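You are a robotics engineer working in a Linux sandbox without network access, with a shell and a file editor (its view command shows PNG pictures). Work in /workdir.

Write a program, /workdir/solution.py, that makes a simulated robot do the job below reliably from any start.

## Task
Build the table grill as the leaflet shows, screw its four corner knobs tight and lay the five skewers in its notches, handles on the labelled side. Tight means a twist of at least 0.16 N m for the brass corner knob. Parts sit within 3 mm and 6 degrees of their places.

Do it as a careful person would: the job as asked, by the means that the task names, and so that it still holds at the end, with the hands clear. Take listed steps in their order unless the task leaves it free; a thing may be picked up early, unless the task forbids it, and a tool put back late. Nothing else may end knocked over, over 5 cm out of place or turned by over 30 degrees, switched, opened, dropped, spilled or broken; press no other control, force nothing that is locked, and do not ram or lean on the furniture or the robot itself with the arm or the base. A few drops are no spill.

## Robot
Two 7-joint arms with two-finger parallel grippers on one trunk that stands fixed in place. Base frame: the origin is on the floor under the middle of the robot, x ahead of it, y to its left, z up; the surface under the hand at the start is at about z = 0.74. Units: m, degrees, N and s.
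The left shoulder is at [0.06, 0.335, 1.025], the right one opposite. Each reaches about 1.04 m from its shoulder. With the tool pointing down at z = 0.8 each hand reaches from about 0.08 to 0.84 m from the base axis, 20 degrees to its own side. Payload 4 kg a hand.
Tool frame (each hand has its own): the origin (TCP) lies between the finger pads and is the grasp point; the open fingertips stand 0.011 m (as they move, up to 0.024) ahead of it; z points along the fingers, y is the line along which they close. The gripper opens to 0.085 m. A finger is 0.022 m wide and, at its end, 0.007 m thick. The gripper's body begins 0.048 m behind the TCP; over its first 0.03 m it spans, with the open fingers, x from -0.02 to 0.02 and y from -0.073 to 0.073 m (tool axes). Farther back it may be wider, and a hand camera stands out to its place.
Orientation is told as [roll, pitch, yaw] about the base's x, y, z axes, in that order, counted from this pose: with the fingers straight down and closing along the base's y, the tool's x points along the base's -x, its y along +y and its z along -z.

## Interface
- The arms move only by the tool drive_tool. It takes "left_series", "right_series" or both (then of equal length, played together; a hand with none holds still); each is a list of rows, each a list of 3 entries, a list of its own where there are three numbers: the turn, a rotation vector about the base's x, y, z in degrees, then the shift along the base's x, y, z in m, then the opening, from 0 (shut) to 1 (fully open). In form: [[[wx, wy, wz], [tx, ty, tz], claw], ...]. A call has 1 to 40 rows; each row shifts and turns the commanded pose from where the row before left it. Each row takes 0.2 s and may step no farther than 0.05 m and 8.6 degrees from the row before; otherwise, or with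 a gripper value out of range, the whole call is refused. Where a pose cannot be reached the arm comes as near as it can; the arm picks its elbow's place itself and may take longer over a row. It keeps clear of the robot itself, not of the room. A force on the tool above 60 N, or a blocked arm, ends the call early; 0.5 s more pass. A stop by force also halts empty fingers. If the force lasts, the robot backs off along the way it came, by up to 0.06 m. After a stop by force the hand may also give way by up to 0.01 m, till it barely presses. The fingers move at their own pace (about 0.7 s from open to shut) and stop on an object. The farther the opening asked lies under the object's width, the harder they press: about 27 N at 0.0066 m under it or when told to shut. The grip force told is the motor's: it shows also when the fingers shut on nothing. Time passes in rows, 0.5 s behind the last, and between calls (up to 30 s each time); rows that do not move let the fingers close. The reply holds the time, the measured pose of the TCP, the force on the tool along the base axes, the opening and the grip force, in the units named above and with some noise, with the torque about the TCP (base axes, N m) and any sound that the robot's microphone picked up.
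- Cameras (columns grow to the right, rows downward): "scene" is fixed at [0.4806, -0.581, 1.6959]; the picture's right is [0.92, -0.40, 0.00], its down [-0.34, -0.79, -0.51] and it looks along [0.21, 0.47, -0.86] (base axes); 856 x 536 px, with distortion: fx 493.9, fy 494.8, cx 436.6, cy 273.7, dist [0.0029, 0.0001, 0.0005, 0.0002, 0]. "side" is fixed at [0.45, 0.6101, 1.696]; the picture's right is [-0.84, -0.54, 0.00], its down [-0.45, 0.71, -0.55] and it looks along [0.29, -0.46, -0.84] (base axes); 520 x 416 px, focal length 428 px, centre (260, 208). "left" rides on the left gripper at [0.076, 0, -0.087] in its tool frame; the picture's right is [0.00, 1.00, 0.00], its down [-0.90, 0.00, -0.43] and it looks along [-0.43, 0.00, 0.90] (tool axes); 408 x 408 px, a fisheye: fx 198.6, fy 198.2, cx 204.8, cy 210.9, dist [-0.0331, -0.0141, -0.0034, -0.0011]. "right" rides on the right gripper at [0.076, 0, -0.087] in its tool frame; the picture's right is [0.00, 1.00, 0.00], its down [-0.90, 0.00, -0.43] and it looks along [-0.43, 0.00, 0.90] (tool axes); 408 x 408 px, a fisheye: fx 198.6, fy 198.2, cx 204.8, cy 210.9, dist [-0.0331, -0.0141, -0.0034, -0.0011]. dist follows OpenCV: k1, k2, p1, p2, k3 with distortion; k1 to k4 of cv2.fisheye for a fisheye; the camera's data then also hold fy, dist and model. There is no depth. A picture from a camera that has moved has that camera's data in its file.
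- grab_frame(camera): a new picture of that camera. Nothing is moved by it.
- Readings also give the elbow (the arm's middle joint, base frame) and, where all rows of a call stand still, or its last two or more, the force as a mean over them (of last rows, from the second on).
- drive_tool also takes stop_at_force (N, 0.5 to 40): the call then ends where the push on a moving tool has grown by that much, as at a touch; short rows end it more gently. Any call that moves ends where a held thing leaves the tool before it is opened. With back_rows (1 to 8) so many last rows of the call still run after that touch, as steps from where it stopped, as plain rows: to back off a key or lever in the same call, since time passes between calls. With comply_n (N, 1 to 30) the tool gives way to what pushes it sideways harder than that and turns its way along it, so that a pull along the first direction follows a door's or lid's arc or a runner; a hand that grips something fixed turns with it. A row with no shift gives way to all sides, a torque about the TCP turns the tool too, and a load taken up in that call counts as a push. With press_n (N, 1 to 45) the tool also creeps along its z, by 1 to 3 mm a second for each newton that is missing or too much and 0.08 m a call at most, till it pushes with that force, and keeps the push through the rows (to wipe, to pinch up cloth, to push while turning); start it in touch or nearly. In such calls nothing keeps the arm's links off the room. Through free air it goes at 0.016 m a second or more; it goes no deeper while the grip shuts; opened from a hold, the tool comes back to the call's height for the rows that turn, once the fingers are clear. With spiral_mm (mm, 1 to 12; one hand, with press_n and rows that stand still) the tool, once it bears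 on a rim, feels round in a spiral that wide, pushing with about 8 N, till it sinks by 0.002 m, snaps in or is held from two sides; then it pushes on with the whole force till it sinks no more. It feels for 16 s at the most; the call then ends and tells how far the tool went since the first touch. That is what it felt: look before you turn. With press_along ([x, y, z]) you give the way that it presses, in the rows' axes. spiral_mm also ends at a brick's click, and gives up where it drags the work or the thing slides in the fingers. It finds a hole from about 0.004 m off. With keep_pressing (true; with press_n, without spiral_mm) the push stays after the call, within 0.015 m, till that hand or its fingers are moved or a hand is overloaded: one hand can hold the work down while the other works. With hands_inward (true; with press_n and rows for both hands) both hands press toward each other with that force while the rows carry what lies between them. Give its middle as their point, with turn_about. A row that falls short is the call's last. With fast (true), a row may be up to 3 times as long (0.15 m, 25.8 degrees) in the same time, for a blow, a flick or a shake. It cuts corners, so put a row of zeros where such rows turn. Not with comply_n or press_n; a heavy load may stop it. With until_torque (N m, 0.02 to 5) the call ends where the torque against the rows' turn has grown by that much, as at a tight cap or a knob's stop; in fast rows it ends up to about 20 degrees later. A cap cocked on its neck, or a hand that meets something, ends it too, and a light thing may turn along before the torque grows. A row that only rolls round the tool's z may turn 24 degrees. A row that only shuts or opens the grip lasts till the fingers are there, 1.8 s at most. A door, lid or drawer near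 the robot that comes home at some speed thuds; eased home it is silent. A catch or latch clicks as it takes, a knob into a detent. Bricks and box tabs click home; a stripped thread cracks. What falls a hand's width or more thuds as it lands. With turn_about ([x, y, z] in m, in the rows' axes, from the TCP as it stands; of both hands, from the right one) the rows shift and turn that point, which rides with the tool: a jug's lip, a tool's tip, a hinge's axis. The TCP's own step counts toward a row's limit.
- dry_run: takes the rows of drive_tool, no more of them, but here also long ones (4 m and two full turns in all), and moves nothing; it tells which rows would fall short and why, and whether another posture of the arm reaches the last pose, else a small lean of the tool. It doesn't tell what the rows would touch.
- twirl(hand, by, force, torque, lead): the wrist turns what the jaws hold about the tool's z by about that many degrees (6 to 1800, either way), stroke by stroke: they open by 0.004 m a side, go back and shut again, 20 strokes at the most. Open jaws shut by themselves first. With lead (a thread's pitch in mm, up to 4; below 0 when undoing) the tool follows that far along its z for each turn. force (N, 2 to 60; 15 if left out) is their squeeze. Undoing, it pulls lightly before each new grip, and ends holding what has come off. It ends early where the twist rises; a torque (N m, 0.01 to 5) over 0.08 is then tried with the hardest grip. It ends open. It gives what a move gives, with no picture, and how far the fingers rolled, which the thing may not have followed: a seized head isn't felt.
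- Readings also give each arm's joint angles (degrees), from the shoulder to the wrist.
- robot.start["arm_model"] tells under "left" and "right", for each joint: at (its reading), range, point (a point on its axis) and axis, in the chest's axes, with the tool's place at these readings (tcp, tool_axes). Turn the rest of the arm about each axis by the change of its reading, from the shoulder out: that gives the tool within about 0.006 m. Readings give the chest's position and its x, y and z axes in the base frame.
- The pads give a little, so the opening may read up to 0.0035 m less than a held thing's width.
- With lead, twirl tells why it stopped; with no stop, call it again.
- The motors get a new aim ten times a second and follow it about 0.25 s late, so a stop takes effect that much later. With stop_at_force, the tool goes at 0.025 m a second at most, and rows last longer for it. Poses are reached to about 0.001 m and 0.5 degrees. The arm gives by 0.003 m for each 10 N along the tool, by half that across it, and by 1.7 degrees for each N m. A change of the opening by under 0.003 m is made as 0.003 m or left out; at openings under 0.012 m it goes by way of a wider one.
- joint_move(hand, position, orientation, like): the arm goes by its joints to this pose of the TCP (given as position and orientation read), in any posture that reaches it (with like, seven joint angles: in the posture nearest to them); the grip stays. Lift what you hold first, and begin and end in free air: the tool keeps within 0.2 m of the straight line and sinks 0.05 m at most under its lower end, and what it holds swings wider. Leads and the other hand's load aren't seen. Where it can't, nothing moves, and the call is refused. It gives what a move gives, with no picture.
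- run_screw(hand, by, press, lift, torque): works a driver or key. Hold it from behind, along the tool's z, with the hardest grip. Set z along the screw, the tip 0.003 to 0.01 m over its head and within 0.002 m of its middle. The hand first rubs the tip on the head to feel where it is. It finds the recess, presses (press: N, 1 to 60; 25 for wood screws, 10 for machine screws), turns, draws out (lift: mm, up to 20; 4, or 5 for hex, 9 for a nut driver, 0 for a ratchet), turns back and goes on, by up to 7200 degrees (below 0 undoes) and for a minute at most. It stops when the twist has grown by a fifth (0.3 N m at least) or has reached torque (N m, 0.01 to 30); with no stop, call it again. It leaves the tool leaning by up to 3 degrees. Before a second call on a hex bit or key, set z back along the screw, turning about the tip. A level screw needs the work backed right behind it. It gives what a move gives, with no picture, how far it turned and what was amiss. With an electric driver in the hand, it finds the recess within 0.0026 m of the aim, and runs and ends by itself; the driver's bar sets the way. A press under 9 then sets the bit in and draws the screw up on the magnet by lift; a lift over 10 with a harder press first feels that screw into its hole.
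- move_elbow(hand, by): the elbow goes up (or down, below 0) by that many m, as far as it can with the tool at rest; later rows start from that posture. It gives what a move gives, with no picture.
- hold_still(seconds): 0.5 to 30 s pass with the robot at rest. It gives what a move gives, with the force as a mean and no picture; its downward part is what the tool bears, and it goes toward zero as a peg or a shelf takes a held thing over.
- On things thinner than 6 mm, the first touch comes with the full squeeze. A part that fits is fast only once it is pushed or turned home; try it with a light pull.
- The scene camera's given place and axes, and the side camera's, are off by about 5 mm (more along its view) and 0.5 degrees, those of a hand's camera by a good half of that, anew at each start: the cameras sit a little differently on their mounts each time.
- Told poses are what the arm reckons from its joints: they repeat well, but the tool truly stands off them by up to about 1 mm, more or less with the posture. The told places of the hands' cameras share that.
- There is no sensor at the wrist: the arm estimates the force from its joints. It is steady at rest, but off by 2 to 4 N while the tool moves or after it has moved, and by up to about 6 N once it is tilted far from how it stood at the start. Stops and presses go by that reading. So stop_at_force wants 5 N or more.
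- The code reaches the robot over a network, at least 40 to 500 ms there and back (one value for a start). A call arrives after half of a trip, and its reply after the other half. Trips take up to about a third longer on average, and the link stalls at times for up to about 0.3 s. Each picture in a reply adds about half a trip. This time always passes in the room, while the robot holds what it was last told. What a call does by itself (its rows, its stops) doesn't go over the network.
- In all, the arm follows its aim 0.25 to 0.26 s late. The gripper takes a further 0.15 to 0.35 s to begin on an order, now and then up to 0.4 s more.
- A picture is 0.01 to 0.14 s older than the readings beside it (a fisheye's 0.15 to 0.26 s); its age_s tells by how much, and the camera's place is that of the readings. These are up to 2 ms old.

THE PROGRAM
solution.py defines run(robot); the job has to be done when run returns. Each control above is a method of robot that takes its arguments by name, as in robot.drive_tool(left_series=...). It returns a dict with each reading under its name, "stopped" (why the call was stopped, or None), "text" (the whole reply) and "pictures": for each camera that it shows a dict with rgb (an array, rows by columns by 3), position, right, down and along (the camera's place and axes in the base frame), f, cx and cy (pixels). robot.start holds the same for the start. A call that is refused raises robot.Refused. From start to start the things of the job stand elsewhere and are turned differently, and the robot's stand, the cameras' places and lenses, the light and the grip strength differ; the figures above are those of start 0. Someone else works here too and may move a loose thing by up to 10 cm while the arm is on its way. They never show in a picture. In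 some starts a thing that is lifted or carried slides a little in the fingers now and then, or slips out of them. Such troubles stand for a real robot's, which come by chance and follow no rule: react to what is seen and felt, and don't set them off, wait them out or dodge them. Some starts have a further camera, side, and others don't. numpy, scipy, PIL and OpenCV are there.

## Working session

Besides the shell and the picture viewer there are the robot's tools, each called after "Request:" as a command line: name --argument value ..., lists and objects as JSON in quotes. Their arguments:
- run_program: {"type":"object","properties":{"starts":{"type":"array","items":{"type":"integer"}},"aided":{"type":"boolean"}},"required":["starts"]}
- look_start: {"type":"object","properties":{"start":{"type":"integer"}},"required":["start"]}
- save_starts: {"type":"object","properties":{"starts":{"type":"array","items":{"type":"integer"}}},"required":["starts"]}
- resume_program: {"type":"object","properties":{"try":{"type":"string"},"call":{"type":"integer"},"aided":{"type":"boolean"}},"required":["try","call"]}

Start 0 reads:
time: 0.0
left_position: [0.4419, 0.1268, 1.0612]
left_orientation: [0.0, 0.0, -0.1]
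left_force: [0.0, 0.0, 0.0]
left_ft_torque: [0.0, 0.0, 0.0]
left_finger_gap: 0.0853
left_grip_force: 0.0
left_joint angles: [-1.7, 22.5, -44.0, 82.2, 15.5, 81.5, 137.7]
left_elbow: [0.216, 0.342, 1.415]
right_position: [0.4969, -0.2203, 1.0277]
right_orientation: [0.0, 0.0, -0.1]
right_force: [0.0, 0.0, 0.0]
right_ft_torque: [0.0, 0.0, 0.0]
right_finger_gap: 0.0853
right_grip_force: 0.0
right_joint angles: [-22.8, 32.7, -62.1, 83.3, 28.9, 81.2, 140.1]
right_elbow: [0.2623, -0.4241, 1.382]
chest position: [0.0001, 0.0, 1.0248]
chest axes: [[1.0, -0.0004, 0.0], [0.0004, 1.0, 0.0], [0.0, 0.0, 1.0]]
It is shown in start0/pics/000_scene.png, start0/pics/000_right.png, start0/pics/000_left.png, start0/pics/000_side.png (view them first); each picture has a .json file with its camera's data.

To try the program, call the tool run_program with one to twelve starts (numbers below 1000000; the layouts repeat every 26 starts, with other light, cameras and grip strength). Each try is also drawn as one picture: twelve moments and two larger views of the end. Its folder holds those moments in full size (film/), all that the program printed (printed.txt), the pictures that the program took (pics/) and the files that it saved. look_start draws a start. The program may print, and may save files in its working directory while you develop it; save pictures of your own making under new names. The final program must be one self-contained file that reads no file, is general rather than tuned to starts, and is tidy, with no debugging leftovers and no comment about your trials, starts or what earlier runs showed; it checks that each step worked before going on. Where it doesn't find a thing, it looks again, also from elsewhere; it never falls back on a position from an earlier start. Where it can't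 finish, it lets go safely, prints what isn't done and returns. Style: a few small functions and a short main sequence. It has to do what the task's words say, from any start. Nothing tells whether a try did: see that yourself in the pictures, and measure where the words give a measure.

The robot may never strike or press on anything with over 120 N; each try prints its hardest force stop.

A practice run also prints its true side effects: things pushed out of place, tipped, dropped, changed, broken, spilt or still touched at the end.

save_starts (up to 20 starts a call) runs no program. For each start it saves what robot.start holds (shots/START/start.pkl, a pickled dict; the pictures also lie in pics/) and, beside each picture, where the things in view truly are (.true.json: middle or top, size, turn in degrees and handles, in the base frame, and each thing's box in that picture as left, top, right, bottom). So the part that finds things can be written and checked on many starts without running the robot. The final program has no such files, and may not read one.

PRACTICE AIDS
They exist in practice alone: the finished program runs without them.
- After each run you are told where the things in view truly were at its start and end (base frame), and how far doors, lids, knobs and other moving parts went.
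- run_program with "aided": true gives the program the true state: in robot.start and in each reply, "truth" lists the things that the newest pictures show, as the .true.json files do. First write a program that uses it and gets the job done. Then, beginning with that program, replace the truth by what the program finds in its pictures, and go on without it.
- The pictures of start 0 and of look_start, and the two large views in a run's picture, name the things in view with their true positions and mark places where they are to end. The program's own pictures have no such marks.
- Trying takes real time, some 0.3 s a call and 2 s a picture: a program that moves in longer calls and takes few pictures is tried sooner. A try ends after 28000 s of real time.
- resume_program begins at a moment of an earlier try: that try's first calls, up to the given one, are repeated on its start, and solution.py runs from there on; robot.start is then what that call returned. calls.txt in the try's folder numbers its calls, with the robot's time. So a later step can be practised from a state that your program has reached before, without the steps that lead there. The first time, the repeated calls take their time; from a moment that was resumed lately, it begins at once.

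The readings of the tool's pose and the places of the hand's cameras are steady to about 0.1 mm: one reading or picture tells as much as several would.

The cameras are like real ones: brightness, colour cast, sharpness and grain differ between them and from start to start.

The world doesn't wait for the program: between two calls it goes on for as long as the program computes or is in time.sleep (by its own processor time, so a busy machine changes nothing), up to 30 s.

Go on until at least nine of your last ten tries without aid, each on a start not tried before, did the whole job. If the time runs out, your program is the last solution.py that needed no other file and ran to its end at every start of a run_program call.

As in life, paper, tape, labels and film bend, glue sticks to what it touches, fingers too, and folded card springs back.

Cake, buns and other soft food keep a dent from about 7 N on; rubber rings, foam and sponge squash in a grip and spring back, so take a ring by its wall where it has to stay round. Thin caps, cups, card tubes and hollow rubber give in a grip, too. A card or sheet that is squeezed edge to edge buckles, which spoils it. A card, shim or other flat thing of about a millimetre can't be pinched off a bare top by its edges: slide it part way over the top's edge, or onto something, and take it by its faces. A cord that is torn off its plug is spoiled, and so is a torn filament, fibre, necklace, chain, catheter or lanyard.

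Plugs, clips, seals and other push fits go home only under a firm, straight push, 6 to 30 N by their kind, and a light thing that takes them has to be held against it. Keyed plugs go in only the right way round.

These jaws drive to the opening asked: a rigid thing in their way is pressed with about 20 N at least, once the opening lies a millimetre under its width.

```bash
cd /workdir; ls -laR . | head -100; nproc; free -g; python3 -V; pip list 2>/dev/null | head -80
```

```text
.:
total 16
drwxr-xr-x  4 agent agent 4096 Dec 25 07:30 .
drwxr-xr-x 22 root  root  4096 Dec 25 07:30 ..
drwxr-xr-x  2 agent agent 4096 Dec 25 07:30 pics
drwxr-xr-x  3 agent agent 4096 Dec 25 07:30 start0

./pics:
total 8
drwxr-xr-x 2 agent agent 4096 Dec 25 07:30 .
drwxr-xr-x 4 agent agent 4096 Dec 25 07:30 ..

./start0:
total 12
drwxr-xr-x 3 agent agent 4096 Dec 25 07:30 .
drwxr-xr-x 4 agent agent 4096 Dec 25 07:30 ..
drwxr-xr-x 2 agent agent 4096 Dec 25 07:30 pics

./start0/pics:
total 1708
drwxr-xr-x 2 agent agent   4096 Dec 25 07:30 .
drwxr-xr-x 3 agent agent   4096 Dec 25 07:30 ..
-rw-r--r-- 1 agent agent    272 Jan  1  1970 000_left.json
-rw-r--r-- 1 agent agent 290668 Jan  1  1970 000_left.png
-rw-r--r-- 1 agent agent    275 Jan  1  1970 000_right.json
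-rw-r--r-- 1 agent agent 262522 Jan  1  1970 000_right.png
-rw-r--r-- 1 agent agent    275 Jan  1  1970 000_scene.json
-rw-r--r-- 1 agent agent 775936 Jan  1  1970 000_scene.png
-rw-r--r-- 1 agent agent    195 Jan  1  1970 000_side.json
-rw-r--r-- 1 agent agent 388442 Jan  1  1970 000_side.png
2
               total        used        free      shared  buff/cache   available
Mem:               3           0           3           0           0           3
Swap:              0           0           0
Python 3.13.15
```

View /workdir/start0/pics/000_scene.png

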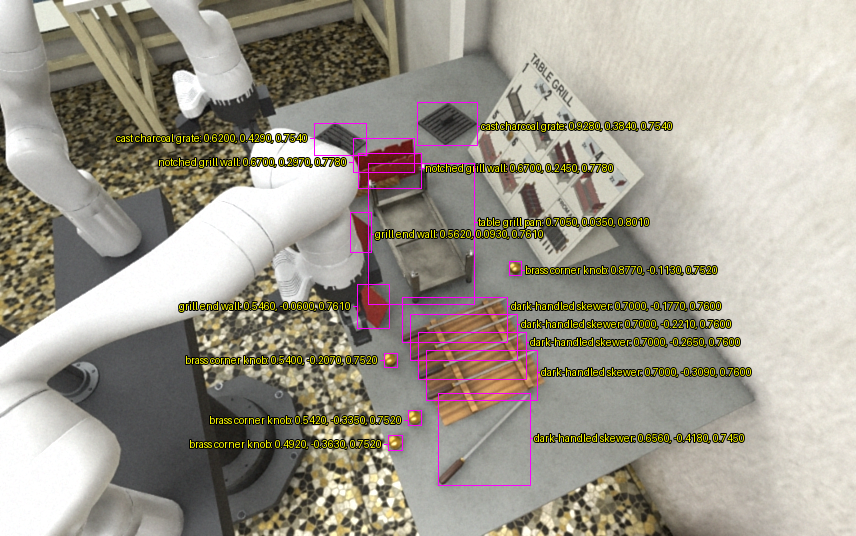

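View /workdir/start0/pics/000_right.png

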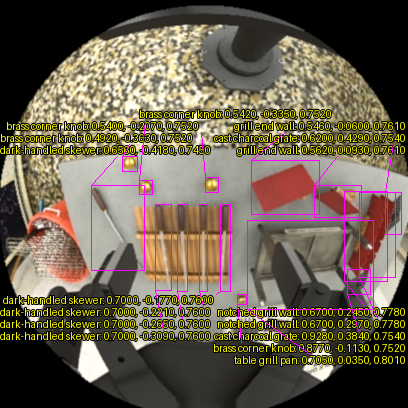

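View /workdir/start0/pics/000_left.png

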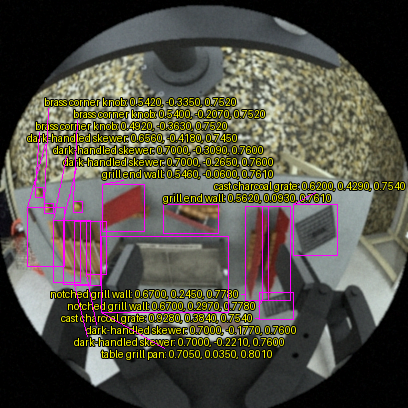

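View /workdir/start0/pics/000_side.png

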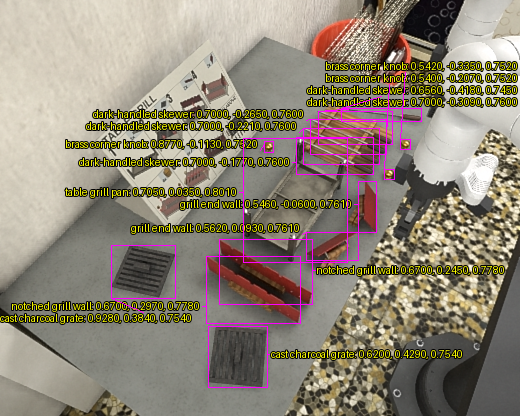

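Request:
save_starts --starts '[0,1,2,3,4,5,6,7,8,9,10,11,12]'

```text
shots/0: start.pkl, pics/000_scene.true.json, pics/000_right.true.json, pics/000_left.true.json, pics/000_side.true.json
shots/1: start.pkl, pics/000_scene.true.json, pics/000_right.true.json, pics/000_left.true.json, pics/000_side.true.json
shots/2: start.pkl, pics/000_scene.true.json, pics/000_right.true.json, pics/000_left.true.json, pics/000_side.true.json
shots/3: start.pkl, pics/000_scene.true.json, pics/000_right.true.json, pics/000_left.true.json, pics/000_side.true.json
shots/4: start.pkl, pics/000_scene.true.json, pics/000_right.true.json, pics/000_left.true.json, pics/000_side.true.json
shots/5: start.pkl, pics/000_scene.true.json, pics/000_right.true.json, pics/000_left.true.json, pics/000_side.true.json
shots/6: start.pkl, pics/000_scene.true.json, pics/000_right.true.json, pics/000_left.true.json, pics/000_side.true.json
shots/7: start.pkl, pics/000_scene.true.json, pics/000_right.true.json, pics/000_left.true.json, pics/000_side.true.json
shots/8: start.pkl, pics/000_scene.true.json, pics/000_right.true.json, pics/000_left.true.json, pics/000_side.true.json
shots/9: start.pkl, pics/000_scene.true.json, pics/000_right.true.json, pics/000_left.true.json, pics/000_side.true.json
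shots/10: start.pkl, pics/000_scene.true.json, pics/000_right.true.json, pics/000_left.true.json, pics/000_side.true.json
shots/11: start.pkl, pics/000_scene.true.json, pics/000_right.true.json, pics/000_left.true.json, pics/000_side.true.json
shots/12: start.pkl, pics/000_scene.true.json, pics/000_right.true.json, pics/000_left.true.json, pics/000_side.true.json
```

```bash
cd /workdir; cat start0/pics/*.json; python3 -c "
import numpy, scipy, cv2, PIL; print(numpy.__version__, scipy.__version__, cv2.__version__, PIL.__version__)"; python3 -c "help('modules')" 2>/dev/null | head -80; which gcc g++ cc
```

```text
{"position": [0.3653, 0.1268, 1.148], "right": [0.0032, 1.0, -0.0], "down": [0.9025, -0.0029, 0.4307], "along": [0.4307, -0.0014, -0.9025], "f": 198.6, "cx": 204.8, "cy": 210.9, "fy": 198.2, "dist": [-0.0331, -0.0141, -0.0034, -0.0011], "model": "fisheye", "age_s": 0.181}{"position": [0.4202, -0.2198, 1.1142], "right": [0.0024, 1.0, 0.0006], "down": [0.9022, -0.0025, 0.4315], "along": [0.4315, -0.0005, -0.9022], "f": 198.6, "cx": 204.8, "cy": 210.9, "fy": 198.2, "dist": [-0.0331, -0.0141, -0.0034, -0.0011], "model": "fisheye", "age_s": 0.22}{"position": [0.4806, -0.581, 1.6959], "right": [0.9165, -0.4001, 0.0], "down": [-0.3435, -0.7868, -0.5127], "along": [0.2052, 0.4699, -0.8585], "f": 493.9, "cx": 436.6, "cy": 273.7, "fy": 494.8, "dist": [0.0029, 0.0001, 0.0005, 0.0002, 0], "model": "radial", "age_s": 0.038}{"position": [0.45, 0.6101, 1.696], "right": [-0.8439, -0.5365, 0.0], "down": [-0.4484, 0.7054, -0.549], "along": [0.2945, -0.4633, -0.8358], "f": 427.7, "cx": 260.0, "cy": 208.0, "age_s": 0.038}2.3.5 1.16.1 4.12.0 12.3.0

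Please wait a moment while I gather a list of all available modules...

OpenGL              _stat               fcntl               readline
PIL                 _statistics         filecmp             reprlib
__future__          _string             fileinput           resource
__hello__           _strptime           fnmatch             rlcompleter
__phello__          _struct             fractions           robot_link
_abc                _suggestions        fsspec              runpy
_aix_support        _symtable           ftplib              sched
_android_support    _sysconfig          functools           scipy
_apple_support      _sysconfigdata__linux_x86_64-linux-gnu gc                  secrets
_ast                _testbuffer         genericpath         select
_asyncio            _testcapi           getopt              selectors
_bisect             _testclinic         getpass             shelve
_blake2             _testclinic_limited gettext             shlex
_bz2                _testexternalinspection glfw                shutil
_codecs             _testimportmultiple glob                signal
_codecs_cn          _testinternalcapi   graphlib            site
_codecs_hk          _testlimitedcapi    grp                 smtplib
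_codecs_iso2022     _testmultiphase     gzip                socket
_codecs_jp          _testsinglephase    hashlib             socketserver
_codecs_kr          _thread             heapq               sqlite3
_codecs_tw          _threading_local    hmac                sre_compile
_collections        _tokenize           html                sre_constants
_collections_abc    _tracemalloc        http                sre_parse
_colorize           _typing             idlelib             ssl
_compat_pickle      _uuid               imaplib             stat
_compression        _warnings           importlib           statistics
_contextvars        _weakref            importlib_resources string
_csv                _weakrefset         inspect             stringprep
_ctypes             _xxtestfuzz         io                  struct
_ctypes_test        _zoneinfo           ipaddress           subprocess
_curses             abc                 itertools           symtable
_curses_panel       absl                json                sys
_datetime           antigravity         keyword             sysconfig
_dbm                argparse            linecache           syslog
_decimal            array               locale              tabnanny
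_elementtree        ast                 logging             tarfile
_functools          asyncio             lzma                tempfile
_gdbm               atexit              mailbox             termios
_hashlib            base64              marshal             test
_heapq              bdb                 math                textwrap
_imp                binascii            mimetypes           this
_interpchannels     bisect              mmap                threading
_interpqueues       builtins            modulefinder        time
_interpreters       bz2                 mujoco              timeit
_io                 cProfile            multiprocessing     tkinter
_ios_support        calendar            netrc               token
_json               cmath               ntpath              tokenize
_locale             cmd                 nturl2path          tomllib
_lsprof             code                numbers             trace
_lzma               codecs              numpy               traceback
_markupbase         codeop              opcode              tracemalloc
_md5                collections         operator            tty
_multibytecodec     colorsys            optparse            turtle
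_multiprocessing    compileall          os                  turtledemo
_opcode             concurrent          pathlib             types
_opcode_metadata    configparser        pdb                 typing
_operator           contextlib          pickle              typing_extensions
_osx_support        contextvars         pickletools         unicodedata
_pickle             copy                pkgutil             unittest
_posixshmem         copyreg             platform            urllib
_posixsubprocess    csv                 plistlib            uuid
_py_abc             ctypes              poplib              venv
_pydatetime         curses              posix               warnings
_pydecimal          cv2                 posixpath           wave
_pyio               dataclasses         pprint              weakref
_pylong             datetime            profile             webbrowser
_pyrepl             dbm                 pstats              wsgiref
_queue              decimal             pty                 xml
_random             difflib             pwd                 xmlrpc
_sha1               dis                 py_compile          xxlimited
_sha2               doctest             pyclbr              xxlimited_35
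_sha3               email               pydoc               xxsubtype
_signal             encodings           pydoc_data          zipapp
_sitebuiltins       ensurepip           pyexpat             zipfile
_socket             enum                queue               zipimport
_sqlite3            errno               quopri              zipp
_sre                etils               random              zlibwhich: no gcc in (/usr/local/sbin:/usr/local/bin:/usr/sbin:/usr/bin:/sbin:/bin)
which: no g++ in (/usr/local/sbin:/usr/local/bin:/usr/sbin:/usr/bin:/sbin:/bin)
which: no cc in (/usr/local/sbin:/usr/local/bin:/usr/sbin:/usr/bin:/sbin:/bin)
```

```bash
cd /workdir; ls shots/0 shots/0/pics; python3 -c "
import json
for t in json.load(open('shots/0/pics/000_scene.true.json')) if isinstance(json.load(open('shots/0/pics/000_scene.true.json')),list) else [json.load(open('shots/0/pics/000_scene.true.json'))]: print(t)
"; python3 -c "
import pickle
s=pickle.load(open('shots/0/start.pkl','rb'))
for k,v in s.items():
    if k!='pictures': print(k, ':', v)
for k,v in s['pictures'].items(): print(k, {a:(b.shape if a=='rgb' else b) for a,b in v.items()})
"
```

```text
shots/0:
pics
start.pkl

shots/0/pics:
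000_left.json
000_left.png
000_left.true.json
000_right.json
000_right.png
000_right.true.json
000_scene.json
000_scene.png
000_scene.true.json
000_side.json
000_side.png
000_side.true.json
{'time_s': 0.0, 'things': [{'name': 'notched grill wall', 'centre': [0.67, 0.245, 0.778], 'size': [0.249, 0.002, 0.07], 'yaw': 0.0, 'tilt': 0, 'foot_top_z': [0.743, 0.813], 'box': [358, 153, 421, 188]}, {'name': 'grill end wall', 'centre': [0.562, 0.093, 0.761], 'size': [0.119, 0.03, 0.07], 'yaw': -115.0, 'tilt': 36, 'foot_top_z': [0.724, 0.798], 'box': [350, 212, 371, 252]}, {'name': 'cast charcoal grate', 'centre': [0.62, 0.429, 0.754], 'size': [0.115, 0.12, 0.028], 'yaw': 28.0, 'tilt': 0, 'foot_top_z': [0.74, 0.768], 'box': [314, 123, 366, 155]}, {'name': 'notched grill wall', 'centre': [0.67, 0.297, 0.778], 'size': [0.249, 0.002, 0.07], 'yaw': 0.0, 'tilt': 0, 'foot_top_z': [0.743, 0.813], 'box': [353, 138, 414, 172]}, {'name': 'grill end wall', 'centre': [0.546, -0.06, 0.761], 'size': [0.119, 0.03, 0.07], 'yaw': 114.0, 'tilt': 36, 'foot_top_z': [0.724, 0.798], 'box': [357, 284, 389, 328]}, {'name': 'cast charcoal grate', 'centre': [0.928, 0.384, 0.754], 'size': [0.115, 0.12, 0.028], 'yaw': 109.0, 'tilt': 0, 'foot_top_z': [0.74, 0.768], 'box': [417, 102, 477, 145]}, {'name': 'dark-handled skewer', 'centre': [0.7, -0.177, 0.76], 'size': [0.015, 0.243, 0.015], 'yaw': -90.0, 'tilt': 0, 'foot_top_z': [0.753, 0.768], 'box': [402, 297, 507, 342]}, {'name': 'dark-handled skewer', 'centre': [0.7, -0.221, 0.76], 'size': [0.015, 0.243, 0.015], 'yaw': -90.0, 'tilt': 0, 'foot_top_z': [0.753, 0.768], 'box': [410, 314, 517, 360]}, {'name': 'dark-handled skewer', 'centre': [0.7, -0.265, 0.76], 'size': [0.015, 0.243, 0.015], 'yaw': -90.0, 'tilt': 0, 'foot_top_z': [0.753, 0.768], 'box': [418, 332,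 526, 379]}, {'name': 'dark-handled skewer', 'centre': [0.7, -0.309, 0.76], 'size': [0.015, 0.243, 0.015], 'yaw': -90.0, 'tilt': 0, 'foot_top_z': [0.753, 0.768], 'box': [426, 350, 537, 400]}, {'name': 'dark-handled skewer', 'centre': [0.656, -0.418, 0.745], 'size': [0.015, 0.243, 0.015], 'yaw': -70.0, 'tilt': 2, 'foot_top_z': [0.734, 0.756], 'box': [438, 393, 530, 485]}, {'name': 'brass corner knob', 'centre': [0.492, -0.363, 0.752], 'size': [0.024, 0.024, 0.024], 'yaw': -129.0, 'tilt': 0, 'foot_top_z': [0.74, 0.763], 'box': [388, 435, 402, 450]}, {'name': 'brass corner knob', 'centre': [0.54, -0.207, 0.752], 'size': [0.024, 0.024, 0.024], 'yaw': -166.0, 'tilt': 0, 'foot_top_z': [0.74, 0.763], 'box': [384, 353, 397, 367]}, {'name': 'brass corner knob', 'centre': [0.877, -0.113, 0.752], 'size': [0.024, 0.024, 0.024], 'yaw': -56.0, 'tilt': 0, 'foot_top_z': [0.74, 0.763], 'box': [509, 261, 521, 275]}, {'name': 'brass corner knob', 'centre': [0.542, -0.335, 0.752], 'size': [0.024, 0.024, 0.024], 'yaw': -87.0, 'tilt': 0, 'foot_top_z': [0.74, 0.763], 'box': [408, 410, 421, 425]}, {'name': 'table grill pan', 'centre': [0.705, 0.035, 0.801], 'size': [0.274, 0.144, 0.122], 'yaw': -90.0, 'tilt': 0, 'foot_top_z': [0.74, 0.862], 'box': [368, 163, 474, 304]}]}
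stopped : None
text : time: 0.0
left_position: [0.4419, 0.1268, 1.0612]
left_orientation: [0.0, 0.0, -0.1]
left_force: [0.0, 0.0, 0.0]
left_ft_torque: [0.0, 0.0, 0.0]
left_finger_gap: 0.0853
left_grip_force: 0.0
left_joint angles: [-1.7, 22.5, -44.0, 82.2, 15.5, 81.5, 137.7]
left_elbow: [0.216, 0.342, 1.415]
right_position: [0.4969, -0.2203, 1.0277]
right_orientation: [0.0, 0.0, -0.1]
right_force: [0.0, 0.0, 0.0]
right_ft_torque: [0.0, 0.0, 0.0]
right_finger_gap: 0.0853
right_grip_force: 0.0
right_joint angles: [-22.8, 32.7, -62.1, 83.3, 28.9, 81.2, 140.1]
right_elbow: [0.2623, -0.4241, 1.382]
chest position: [0.0001, 0.0, 1.0248]
chest axes: [[1.0, -0.0004, 0.0], [0.0004, 1.0, 0.0], [0.0, 0.0, 1.0]]
time : 0.0
left_position : [0.4419, 0.1268, 1.0612]
left_orientation : [0.0, 0.0, -0.1]
left_force : [0.0, 0.0, 0.0]
left_ft_torque : [0.0, 0.0, 0.0]
left_finger_gap : 0.0853
left_grip_force : 0.0
left_joint angles : [-1.7, 22.5, -44.0, 82.2, 15.5, 81.5, 137.7]
left_elbow : [0.216, 0.342, 1.415]
right_position : [0.4969, -0.2203, 1.0277]
right_orientation : [0.0, 0.0, -0.1]
right_force : [0.0, 0.0, 0.0]
right_ft_torque : [0.0, 0.0, 0.0]
right_finger_gap : 0.0853
right_grip_force : 0.0
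right_joint angles : [-22.8, 32.7, -62.1, 83.3, 28.9, 81.2, 140.1]
right_elbow : [0.2623, -0.4241, 1.382]
chest position : [0.0001, 0.0, 1.0248]
chest axes : [[1.0, -0.0004, 0.0], [0.0004, 1.0, 0.0], [0.0, 0.0, 1.0]]
arm_model : {'left': {'at': [-1.67, 22.45, -43.95, 82.24, 15.52, 81.5, 137.72], 'range': [[-175.0, 175.0], [-126.0, 126.0], [-175.0, 175.0], [2.0, 145.0], [-175.0, 175.0], [-117.0, 117.0], [-175.0, 175.0]], 'point': [[0.06, 0.33, -0.1284], [0.0598, 0.3354, 0.0], [0.14, 0.3441, 0.1944], [0.2163, 0.3417, 0.3906], [0.3646, 0.1981, 0.3615], [0.4419, 0.1273, 0.3458], [0.4418, 0.1271, 0.1784]], 'axis': [[0.0, 0.0, -1.0], [-0.0291, 0.9996, 0.0], [0.3817, 0.0111, 0.9242], [0.6202, 0.7383, -0.2651], [0.7306, -0.6667, -0.1476], [0.674, 0.7387, -0.0004], [-0.0001, -0.0005, -1.0]], 'slides': [False, False, False, False, False, False, False], 'tcp': [0.4418, 0.127, 0.0363], 'tool_axes': [[-1.0, 0.0018, 0.0001], [0.0018, 1.0, -0.0005], [-0.0001, -0.0005, -1.0]]}, 'right': {'at': [-22.79, 32.68, -62.1, 83.27, 28.88, 81.19, 140.1], 'range': [[-175.0, 175.0], [-126.0, 126.0], [-175.0, 175.0], [2.0, 145.0], [-175.0, 175.0], [-117.0, 117.0], [-175.0, 175.0]], 'point': [[0.06, -0.33, -0.1284], [0.0579, -0.335, 0.0], [0.1602, -0.3848, 0.1771], [0.2617, -0.4243, 0.3572], [0.4167, -0.2877, 0.3285], [0.4969, -0.2205, 0.3124], [0.4969, -0.2203, 0.1449]], 'axis': [[0.0, 0.0, 1.0], [0.3874, 0.9219, 0.0], [-0.4978, 0.2092, -0.8417], [-0.5046, 0.7195, 0.4772], [-0.7589, -0.6332, 0.1522], [-0.6407, 0.7678, -0.0001], [-0.0008, -0.0005, 1.0]], 'slides': [False, False, False, False, False, False, False], 'tcp': [0.497, -0.2202, 0.0029], 'tool_axes': [[-1.0, 0.0011, -0.0008], [0.0011, 1.0, 0.0005], [0.0008, 0.0005, -1.0]]}}
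scene {'position': array([ 0.4806, -0.581 ,  1.6959]), 'right': array([ 0.9165, -0.4001,  0.    ]), 'down': array([-0.3435, -0.7868, -0.5127]), 'along': array([ 0.2052,  0.4699, -0.8585]), 'f': 493.9, 'cx': 436.6, 'cy': 273.7, 'fy': 494.8, 'dist': array([0.0029, 0.0001, 0.0005, 0.0002, 0.    ]), 'model': 'radial', 'age_s': 0.038, 'rgb': (536, 856, 3)}
right {'position': array([ 0.4202, -0.2198,  1.1142]), 'right': array([2.4e-03, 1.0e+00, 6.0e-04]), 'down': array([ 0.9022, -0.0025,  0.4315]), 'along': array([ 4.315e-01, -5.000e-04, -9.022e-01]), 'f': 198.6, 'cx': 204.8, 'cy': 210.9, 'fy': 198.2, 'dist': array([-0.0331, -0.0141, -0.0034, -0.0011]), 'model': 'fisheye', 'age_s': 0.22, 'rgb': (408, 408, 3)}
left {'position': array([0.3653, 0.1268, 1.148 ]), 'right': array([ 0.0032,  1.    , -0.    ]), 'down': array([ 0.9025, -0.0029,  0.4307]), 'along': array([ 0.4307, -0.0014, -0.9025]), 'f': 198.6, 'cx': 204.8, 'cy': 210.9, 'fy': 198.2, 'dist': array([-0.0331, -0.0141, -0.0034, -0.0011]), 'model': 'fisheye', 'age_s': 0.181, 'rgb': (408, 408, 3)}
side {'position': array([0.45  , 0.6101, 1.696 ]), 'right': array([-0.8439, -0.5365,  0.    ]), 'down': array([-0.4484,  0.7054, -0.549 ]), 'along': array([ 0.2945, -0.4633, -0.8358]), 'f': 427.7, 'cx': 260.0, 'cy': 208.0, 'age_s': 0.038, 'rgb': (416, 520, 3)}
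```

Request:
save_starts --starts '[13,14,15,16,17,18,19,20,21,22,23,24,25]'

```text
shots/13: start.pkl, pics/000_scene.true.json, pics/000_right.true.json, pics/000_left.true.json, pics/000_side.true.json
shots/14: start.pkl, pics/000_scene.true.json, pics/000_right.true.json, pics/000_left.true.json, pics/000_side.true.json
shots/15: start.pkl, pics/000_scene.true.json, pics/000_right.true.json, pics/000_left.true.json, pics/000_side.true.json
shots/16: start.pkl, pics/000_scene.true.json, pics/000_right.true.json, pics/000_left.true.json, pics/000_side.true.json
shots/17: start.pkl, pics/000_scene.true.json, pics/000_right.true.json, pics/000_left.true.json, pics/000_side.true.json
shots/18: start.pkl, pics/000_scene.true.json, pics/000_right.true.json, pics/000_left.true.json, pics/000_side.true.json
shots/19: start.pkl, pics/000_scene.true.json, pics/000_right.true.json, pics/000_left.true.json, pics/000_side.true.json
shots/20: start.pkl, pics/000_scene.true.json, pics/000_right.true.json, pics/000_left.true.json, pics/000_side.true.json
shots/21: start.pkl, pics/000_scene.true.json, pics/000_right.true.json, pics/000_left.true.json, pics/000_side.true.json
shots/22: start.pkl, pics/000_scene.true.json, pics/000_right.true.json, pics/000_left.true.json, pics/000_side.true.json
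shots/23: start.pkl, pics/000_scene.true.json, pics/000_right.true.json, pics/000_left.true.json, pics/000_side.true.json
shots/24: start.pkl, pics/000_scene.true.json, pics/000_right.true.json, pics/000_left.true.json, pics/000_side.true.json
shots/25: start.pkl, pics/000_scene.true.json, pics/000_right.true.json, pics/000_left.true.json, pics/000_side.true.json
```

```bash
cd /workdir; mkdir -p tmp; cat > tmp/m.py <<'E'
import pickle, numpy as np, cv2
for g in range(0,26,6):
    ims=[]
    for s in range(g,g+6):
        if s>25: ims.append(np.zeros((536,856,3),np.uint8)); continue
        st=pickle.load(open(f'shots/{s}/start.pkl','rb'))
        im=st['pictures']['scene']['rgb'][:,:,::-1].copy()
        print(s, im.shape, list(st['pictures']), st['pictures']['scene']['position'], st['pictures']['scene']['f'], st['left_position'], st['right_position'], st['chest position'], st['pictures']['left']['rgb'].shape, st['pictures']['left']['f'])
        im=cv2.resize(im,(856,536))
        cv2.putText(im,str(s),(10,30),0,1,(0,0,255),2)
        ims.append(im)
    cv2.imwrite(f'tmp/ov{g}.png',np.vstack([np.hstack(ims[i:i+2]) for i in (0,2,4)]))
E
python3 tmp/m.py
```

```text
0 (536, 856, 3) ['scene', 'right', 'left', 'side'] [ 0.4806 -0.581   1.6959] 493.9 [0.4419, 0.1268, 1.0612] [0.4969, -0.2203, 1.0277] [0.0001, 0.0, 1.0248] (408, 408, 3) 198.6
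1 (536, 856, 3) ['scene', 'right', 'left', 'side'] [ 0.5009 -0.9775  1.8924] 679.2 [0.4462, 0.1102, 1.0862] [0.4791, -0.258, 1.031] [-0.0001, -0.0, 1.0249] (408, 408, 3) 198.6
2 (536, 856, 3) ['scene', 'right', 'left', 'side'] [ 0.4911 -0.9351  1.4162] 553.9 [0.5416, 0.0495, 1.0967] [0.4727, -0.4114, 1.0076] [0.0001, -0.0001, 1.0247] (408, 408, 3) 198.6
3 (536, 856, 3) ['scene', 'right', 'left', 'side'] [0.1725 1.2101 1.6187] 724.1 [0.5029, 0.2048, 1.0571] [0.4312, -0.1602, 1.1024] [0.0, -0.0002, 1.0247] (408, 408, 3) 198.6
4 (536, 856, 3) ['scene', 'right', 'left', 'side'] [ 0.4116 -0.6682  1.604 ] 576.0 [0.495, 0.2255, 1.0127] [0.4141, -0.1997, 1.0886] [-0.0001, 0.0001, 1.0248] (408, 408, 3) 198.6
5 (536, 856, 3) ['scene', 'right', 'left', 'side'] [0.3614 0.8115 1.4758] 626.5 [0.4924, 0.2299, 1.0405] [0.5104, -0.1859, 1.0429] [-0.0003, -0.0, 1.0248] (408, 408, 3) 198.6
6 (536, 856, 3) ['scene', 'right', 'left', 'side'] [ 0.4154 -0.8436  1.4897] 568.7 [0.5216, 0.1518, 1.0177] [0.482, -0.2514, 1.0624] [0.0001, 0.0001, 1.0247] (408, 408, 3) 198.6
7 (536, 856, 3) ['scene', 'right', 'left', 'side'] [ 0.3662 -0.7943  1.4803] 575.4 [0.5286, 0.1261, 1.0177] [0.4879, -0.2393, 1.042] [0.0, -0.0001, 1.0249] (408, 408, 3) 198.6
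8 (536, 856, 3) ['scene', 'right', 'left', 'side'] [0.2297 0.7059 1.4817] 577.1 [0.4113, 0.2056, 1.0898] [0.4185, -0.1899, 1.0764] [0.0001, 0.0, 1.0248] (408, 408, 3) 198.6
9 (536, 856, 3) ['scene', 'right', 'left', 'side'] [0.1133 1.069  1.6729] 724.1 [0.4223, 0.181, 1.1117] [0.5127, -0.1801, 1.0319] [-0.0001, -0.0, 1.0247] (408, 408, 3) 198.6
10 (536, 856, 3) ['scene', 'right', 'left', 'side'] [ 0.4448 -0.8415  1.4605] 526.0 [0.4531, 0.0794, 1.0262] [0.4635, -0.2845, 1.0835] [0.0001, -0.0, 1.0249] (408, 408, 3) 198.6
11 (536, 856, 3) ['scene', 'right', 'left', 'side'] [ 0.5007 -1.0028  1.9061] 724.1 [0.4995, 0.2139, 1.0402] [0.4845, -0.2463, 1.0385] [0.0001, -0.0, 1.0245] (408, 408, 3) 198.6
12 (536, 856, 3) ['scene', 'right', 'left', 'side'] [ 0.5765 -0.7425  1.5805] 529.5 [0.5112, 0.1847, 1.033] [0.49, -0.2351, 1.0351] [-0.0, 0.0001, 1.0247] (408, 408, 3) 198.6
13 (536, 856, 3) ['scene', 'right', 'left', 'side'] [ 0.1399 -0.6913  1.4541] 587.1 [0.4725, 0.2691, 1.0501] [0.4198, -0.1891, 1.1007] [-0.0001, -0.0, 1.0247] (408, 408, 3) 198.6
14 (536, 856, 3) ['scene', 'right', 'left', 'side'] [ 0.9946 -0.427   1.699 ] 490.5 [0.4883, 0.2399, 1.0089] [0.4354, -0.1472, 1.085] [0.0001, 0.0001, 1.0248] (408, 408, 3) 198.6
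15 (536, 856, 3) ['scene', 'right', 'left', 'side'] [ 0.9459 -0.3888  1.7556] 561.2 [0.4676, 0.2768, 1.0192] [0.5107, -0.1881, 1.0502] [-0.0001, -0.0, 1.0246] (408, 408, 3) 198.6
16 (536, 856, 3) ['scene', 'right', 'left', 'side'] [0.1489 0.7996 1.4728] 573.4 [0.4636, 0.2835, 1.1047] [0.4471, -0.1066, 1.0571] [0.0001, 0.0, 1.0249] (408, 408, 3) 198.6
17 (536, 856, 3) ['scene', 'right', 'left', 'side'] [ 0.473  -0.7169  1.4441] 556.4 [0.4733, 0.2674, 1.0507] [0.4361, -0.1446, 1.0688] [-0.0002, 0.0, 1.0248] (408, 408, 3) 198.6
18 (536, 856, 3) ['scene', 'right', 'left', 'side'] [0.4166 0.9673 1.8593] 710.2 [0.4199, 0.1867, 1.0712] [0.4839, -0.2468, 1.0269] [-0.0002, 0.0, 1.0249] (408, 408, 3) 198.6
19 (536, 856, 3) ['scene', 'right', 'left', 'side'] [ 0.3184 -0.668   2.0308] 715.0 [0.4407, 0.1301, 1.0624] [0.5037, -0.2033, 1.0165] [0.0001, -0.0001, 1.0247] (408, 408, 3) 198.6
20 (536, 856, 3) ['scene', 'right', 'left', 'side'] [ 0.9231 -0.9138  1.909 ] 724.1 [0.4416, 0.1284, 1.0755] [0.4845, -0.2467, 1.0374] [-0.0001, 0.0, 1.0248] (408, 408, 3) 198.6
21 (536, 856, 3) ['scene', 'right', 'left', 'side'] [ 0.5695 -0.6421  1.6987] 471.7 [0.4907, 0.2334, 1.0686] [0.4247, -0.1765, 1.066] [-0.0, -0.0, 1.0249] (408, 408, 3) 198.6
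22 (536, 856, 3) ['scene', 'right', 'left', 'side'] [0.5102 0.6504 1.7183] 524.4 [0.4777, 0.26, 1.056] [0.5025, -0.2066, 1.0574] [-0.0, -0.0001, 1.0248] (408, 408, 3) 198.6
23 (536, 856, 3) ['scene', 'right', 'left', 'side'] [ 0.359  -0.7566  1.4983] 548.6 [0.4461, 0.1105, 1.1121] [0.5034, -0.2056, 1.0554] [0.0, -0.0001, 1.025] (408, 408, 3) 198.6
24 (536, 856, 3) ['scene', 'right', 'left', 'side'] [ 0.1038 -1.3404  2.1159] 724.1 [0.3246, 0.5567, 1.0609] [0.4945, -0.2267, 1.0146] [0.0001, -0.0002, 1.0249] (408, 408, 3) 198.6
25 (536, 856, 3) ['scene', 'right', 'left', 'side'] [0.1119 0.8087 1.4201] 632.0 [0.4935, 0.2263, 1.0649] [0.5188, -0.1626, 1.0252] [-0.0002, 0.0, 1.0247] (408, 408, 3) 198.6
```

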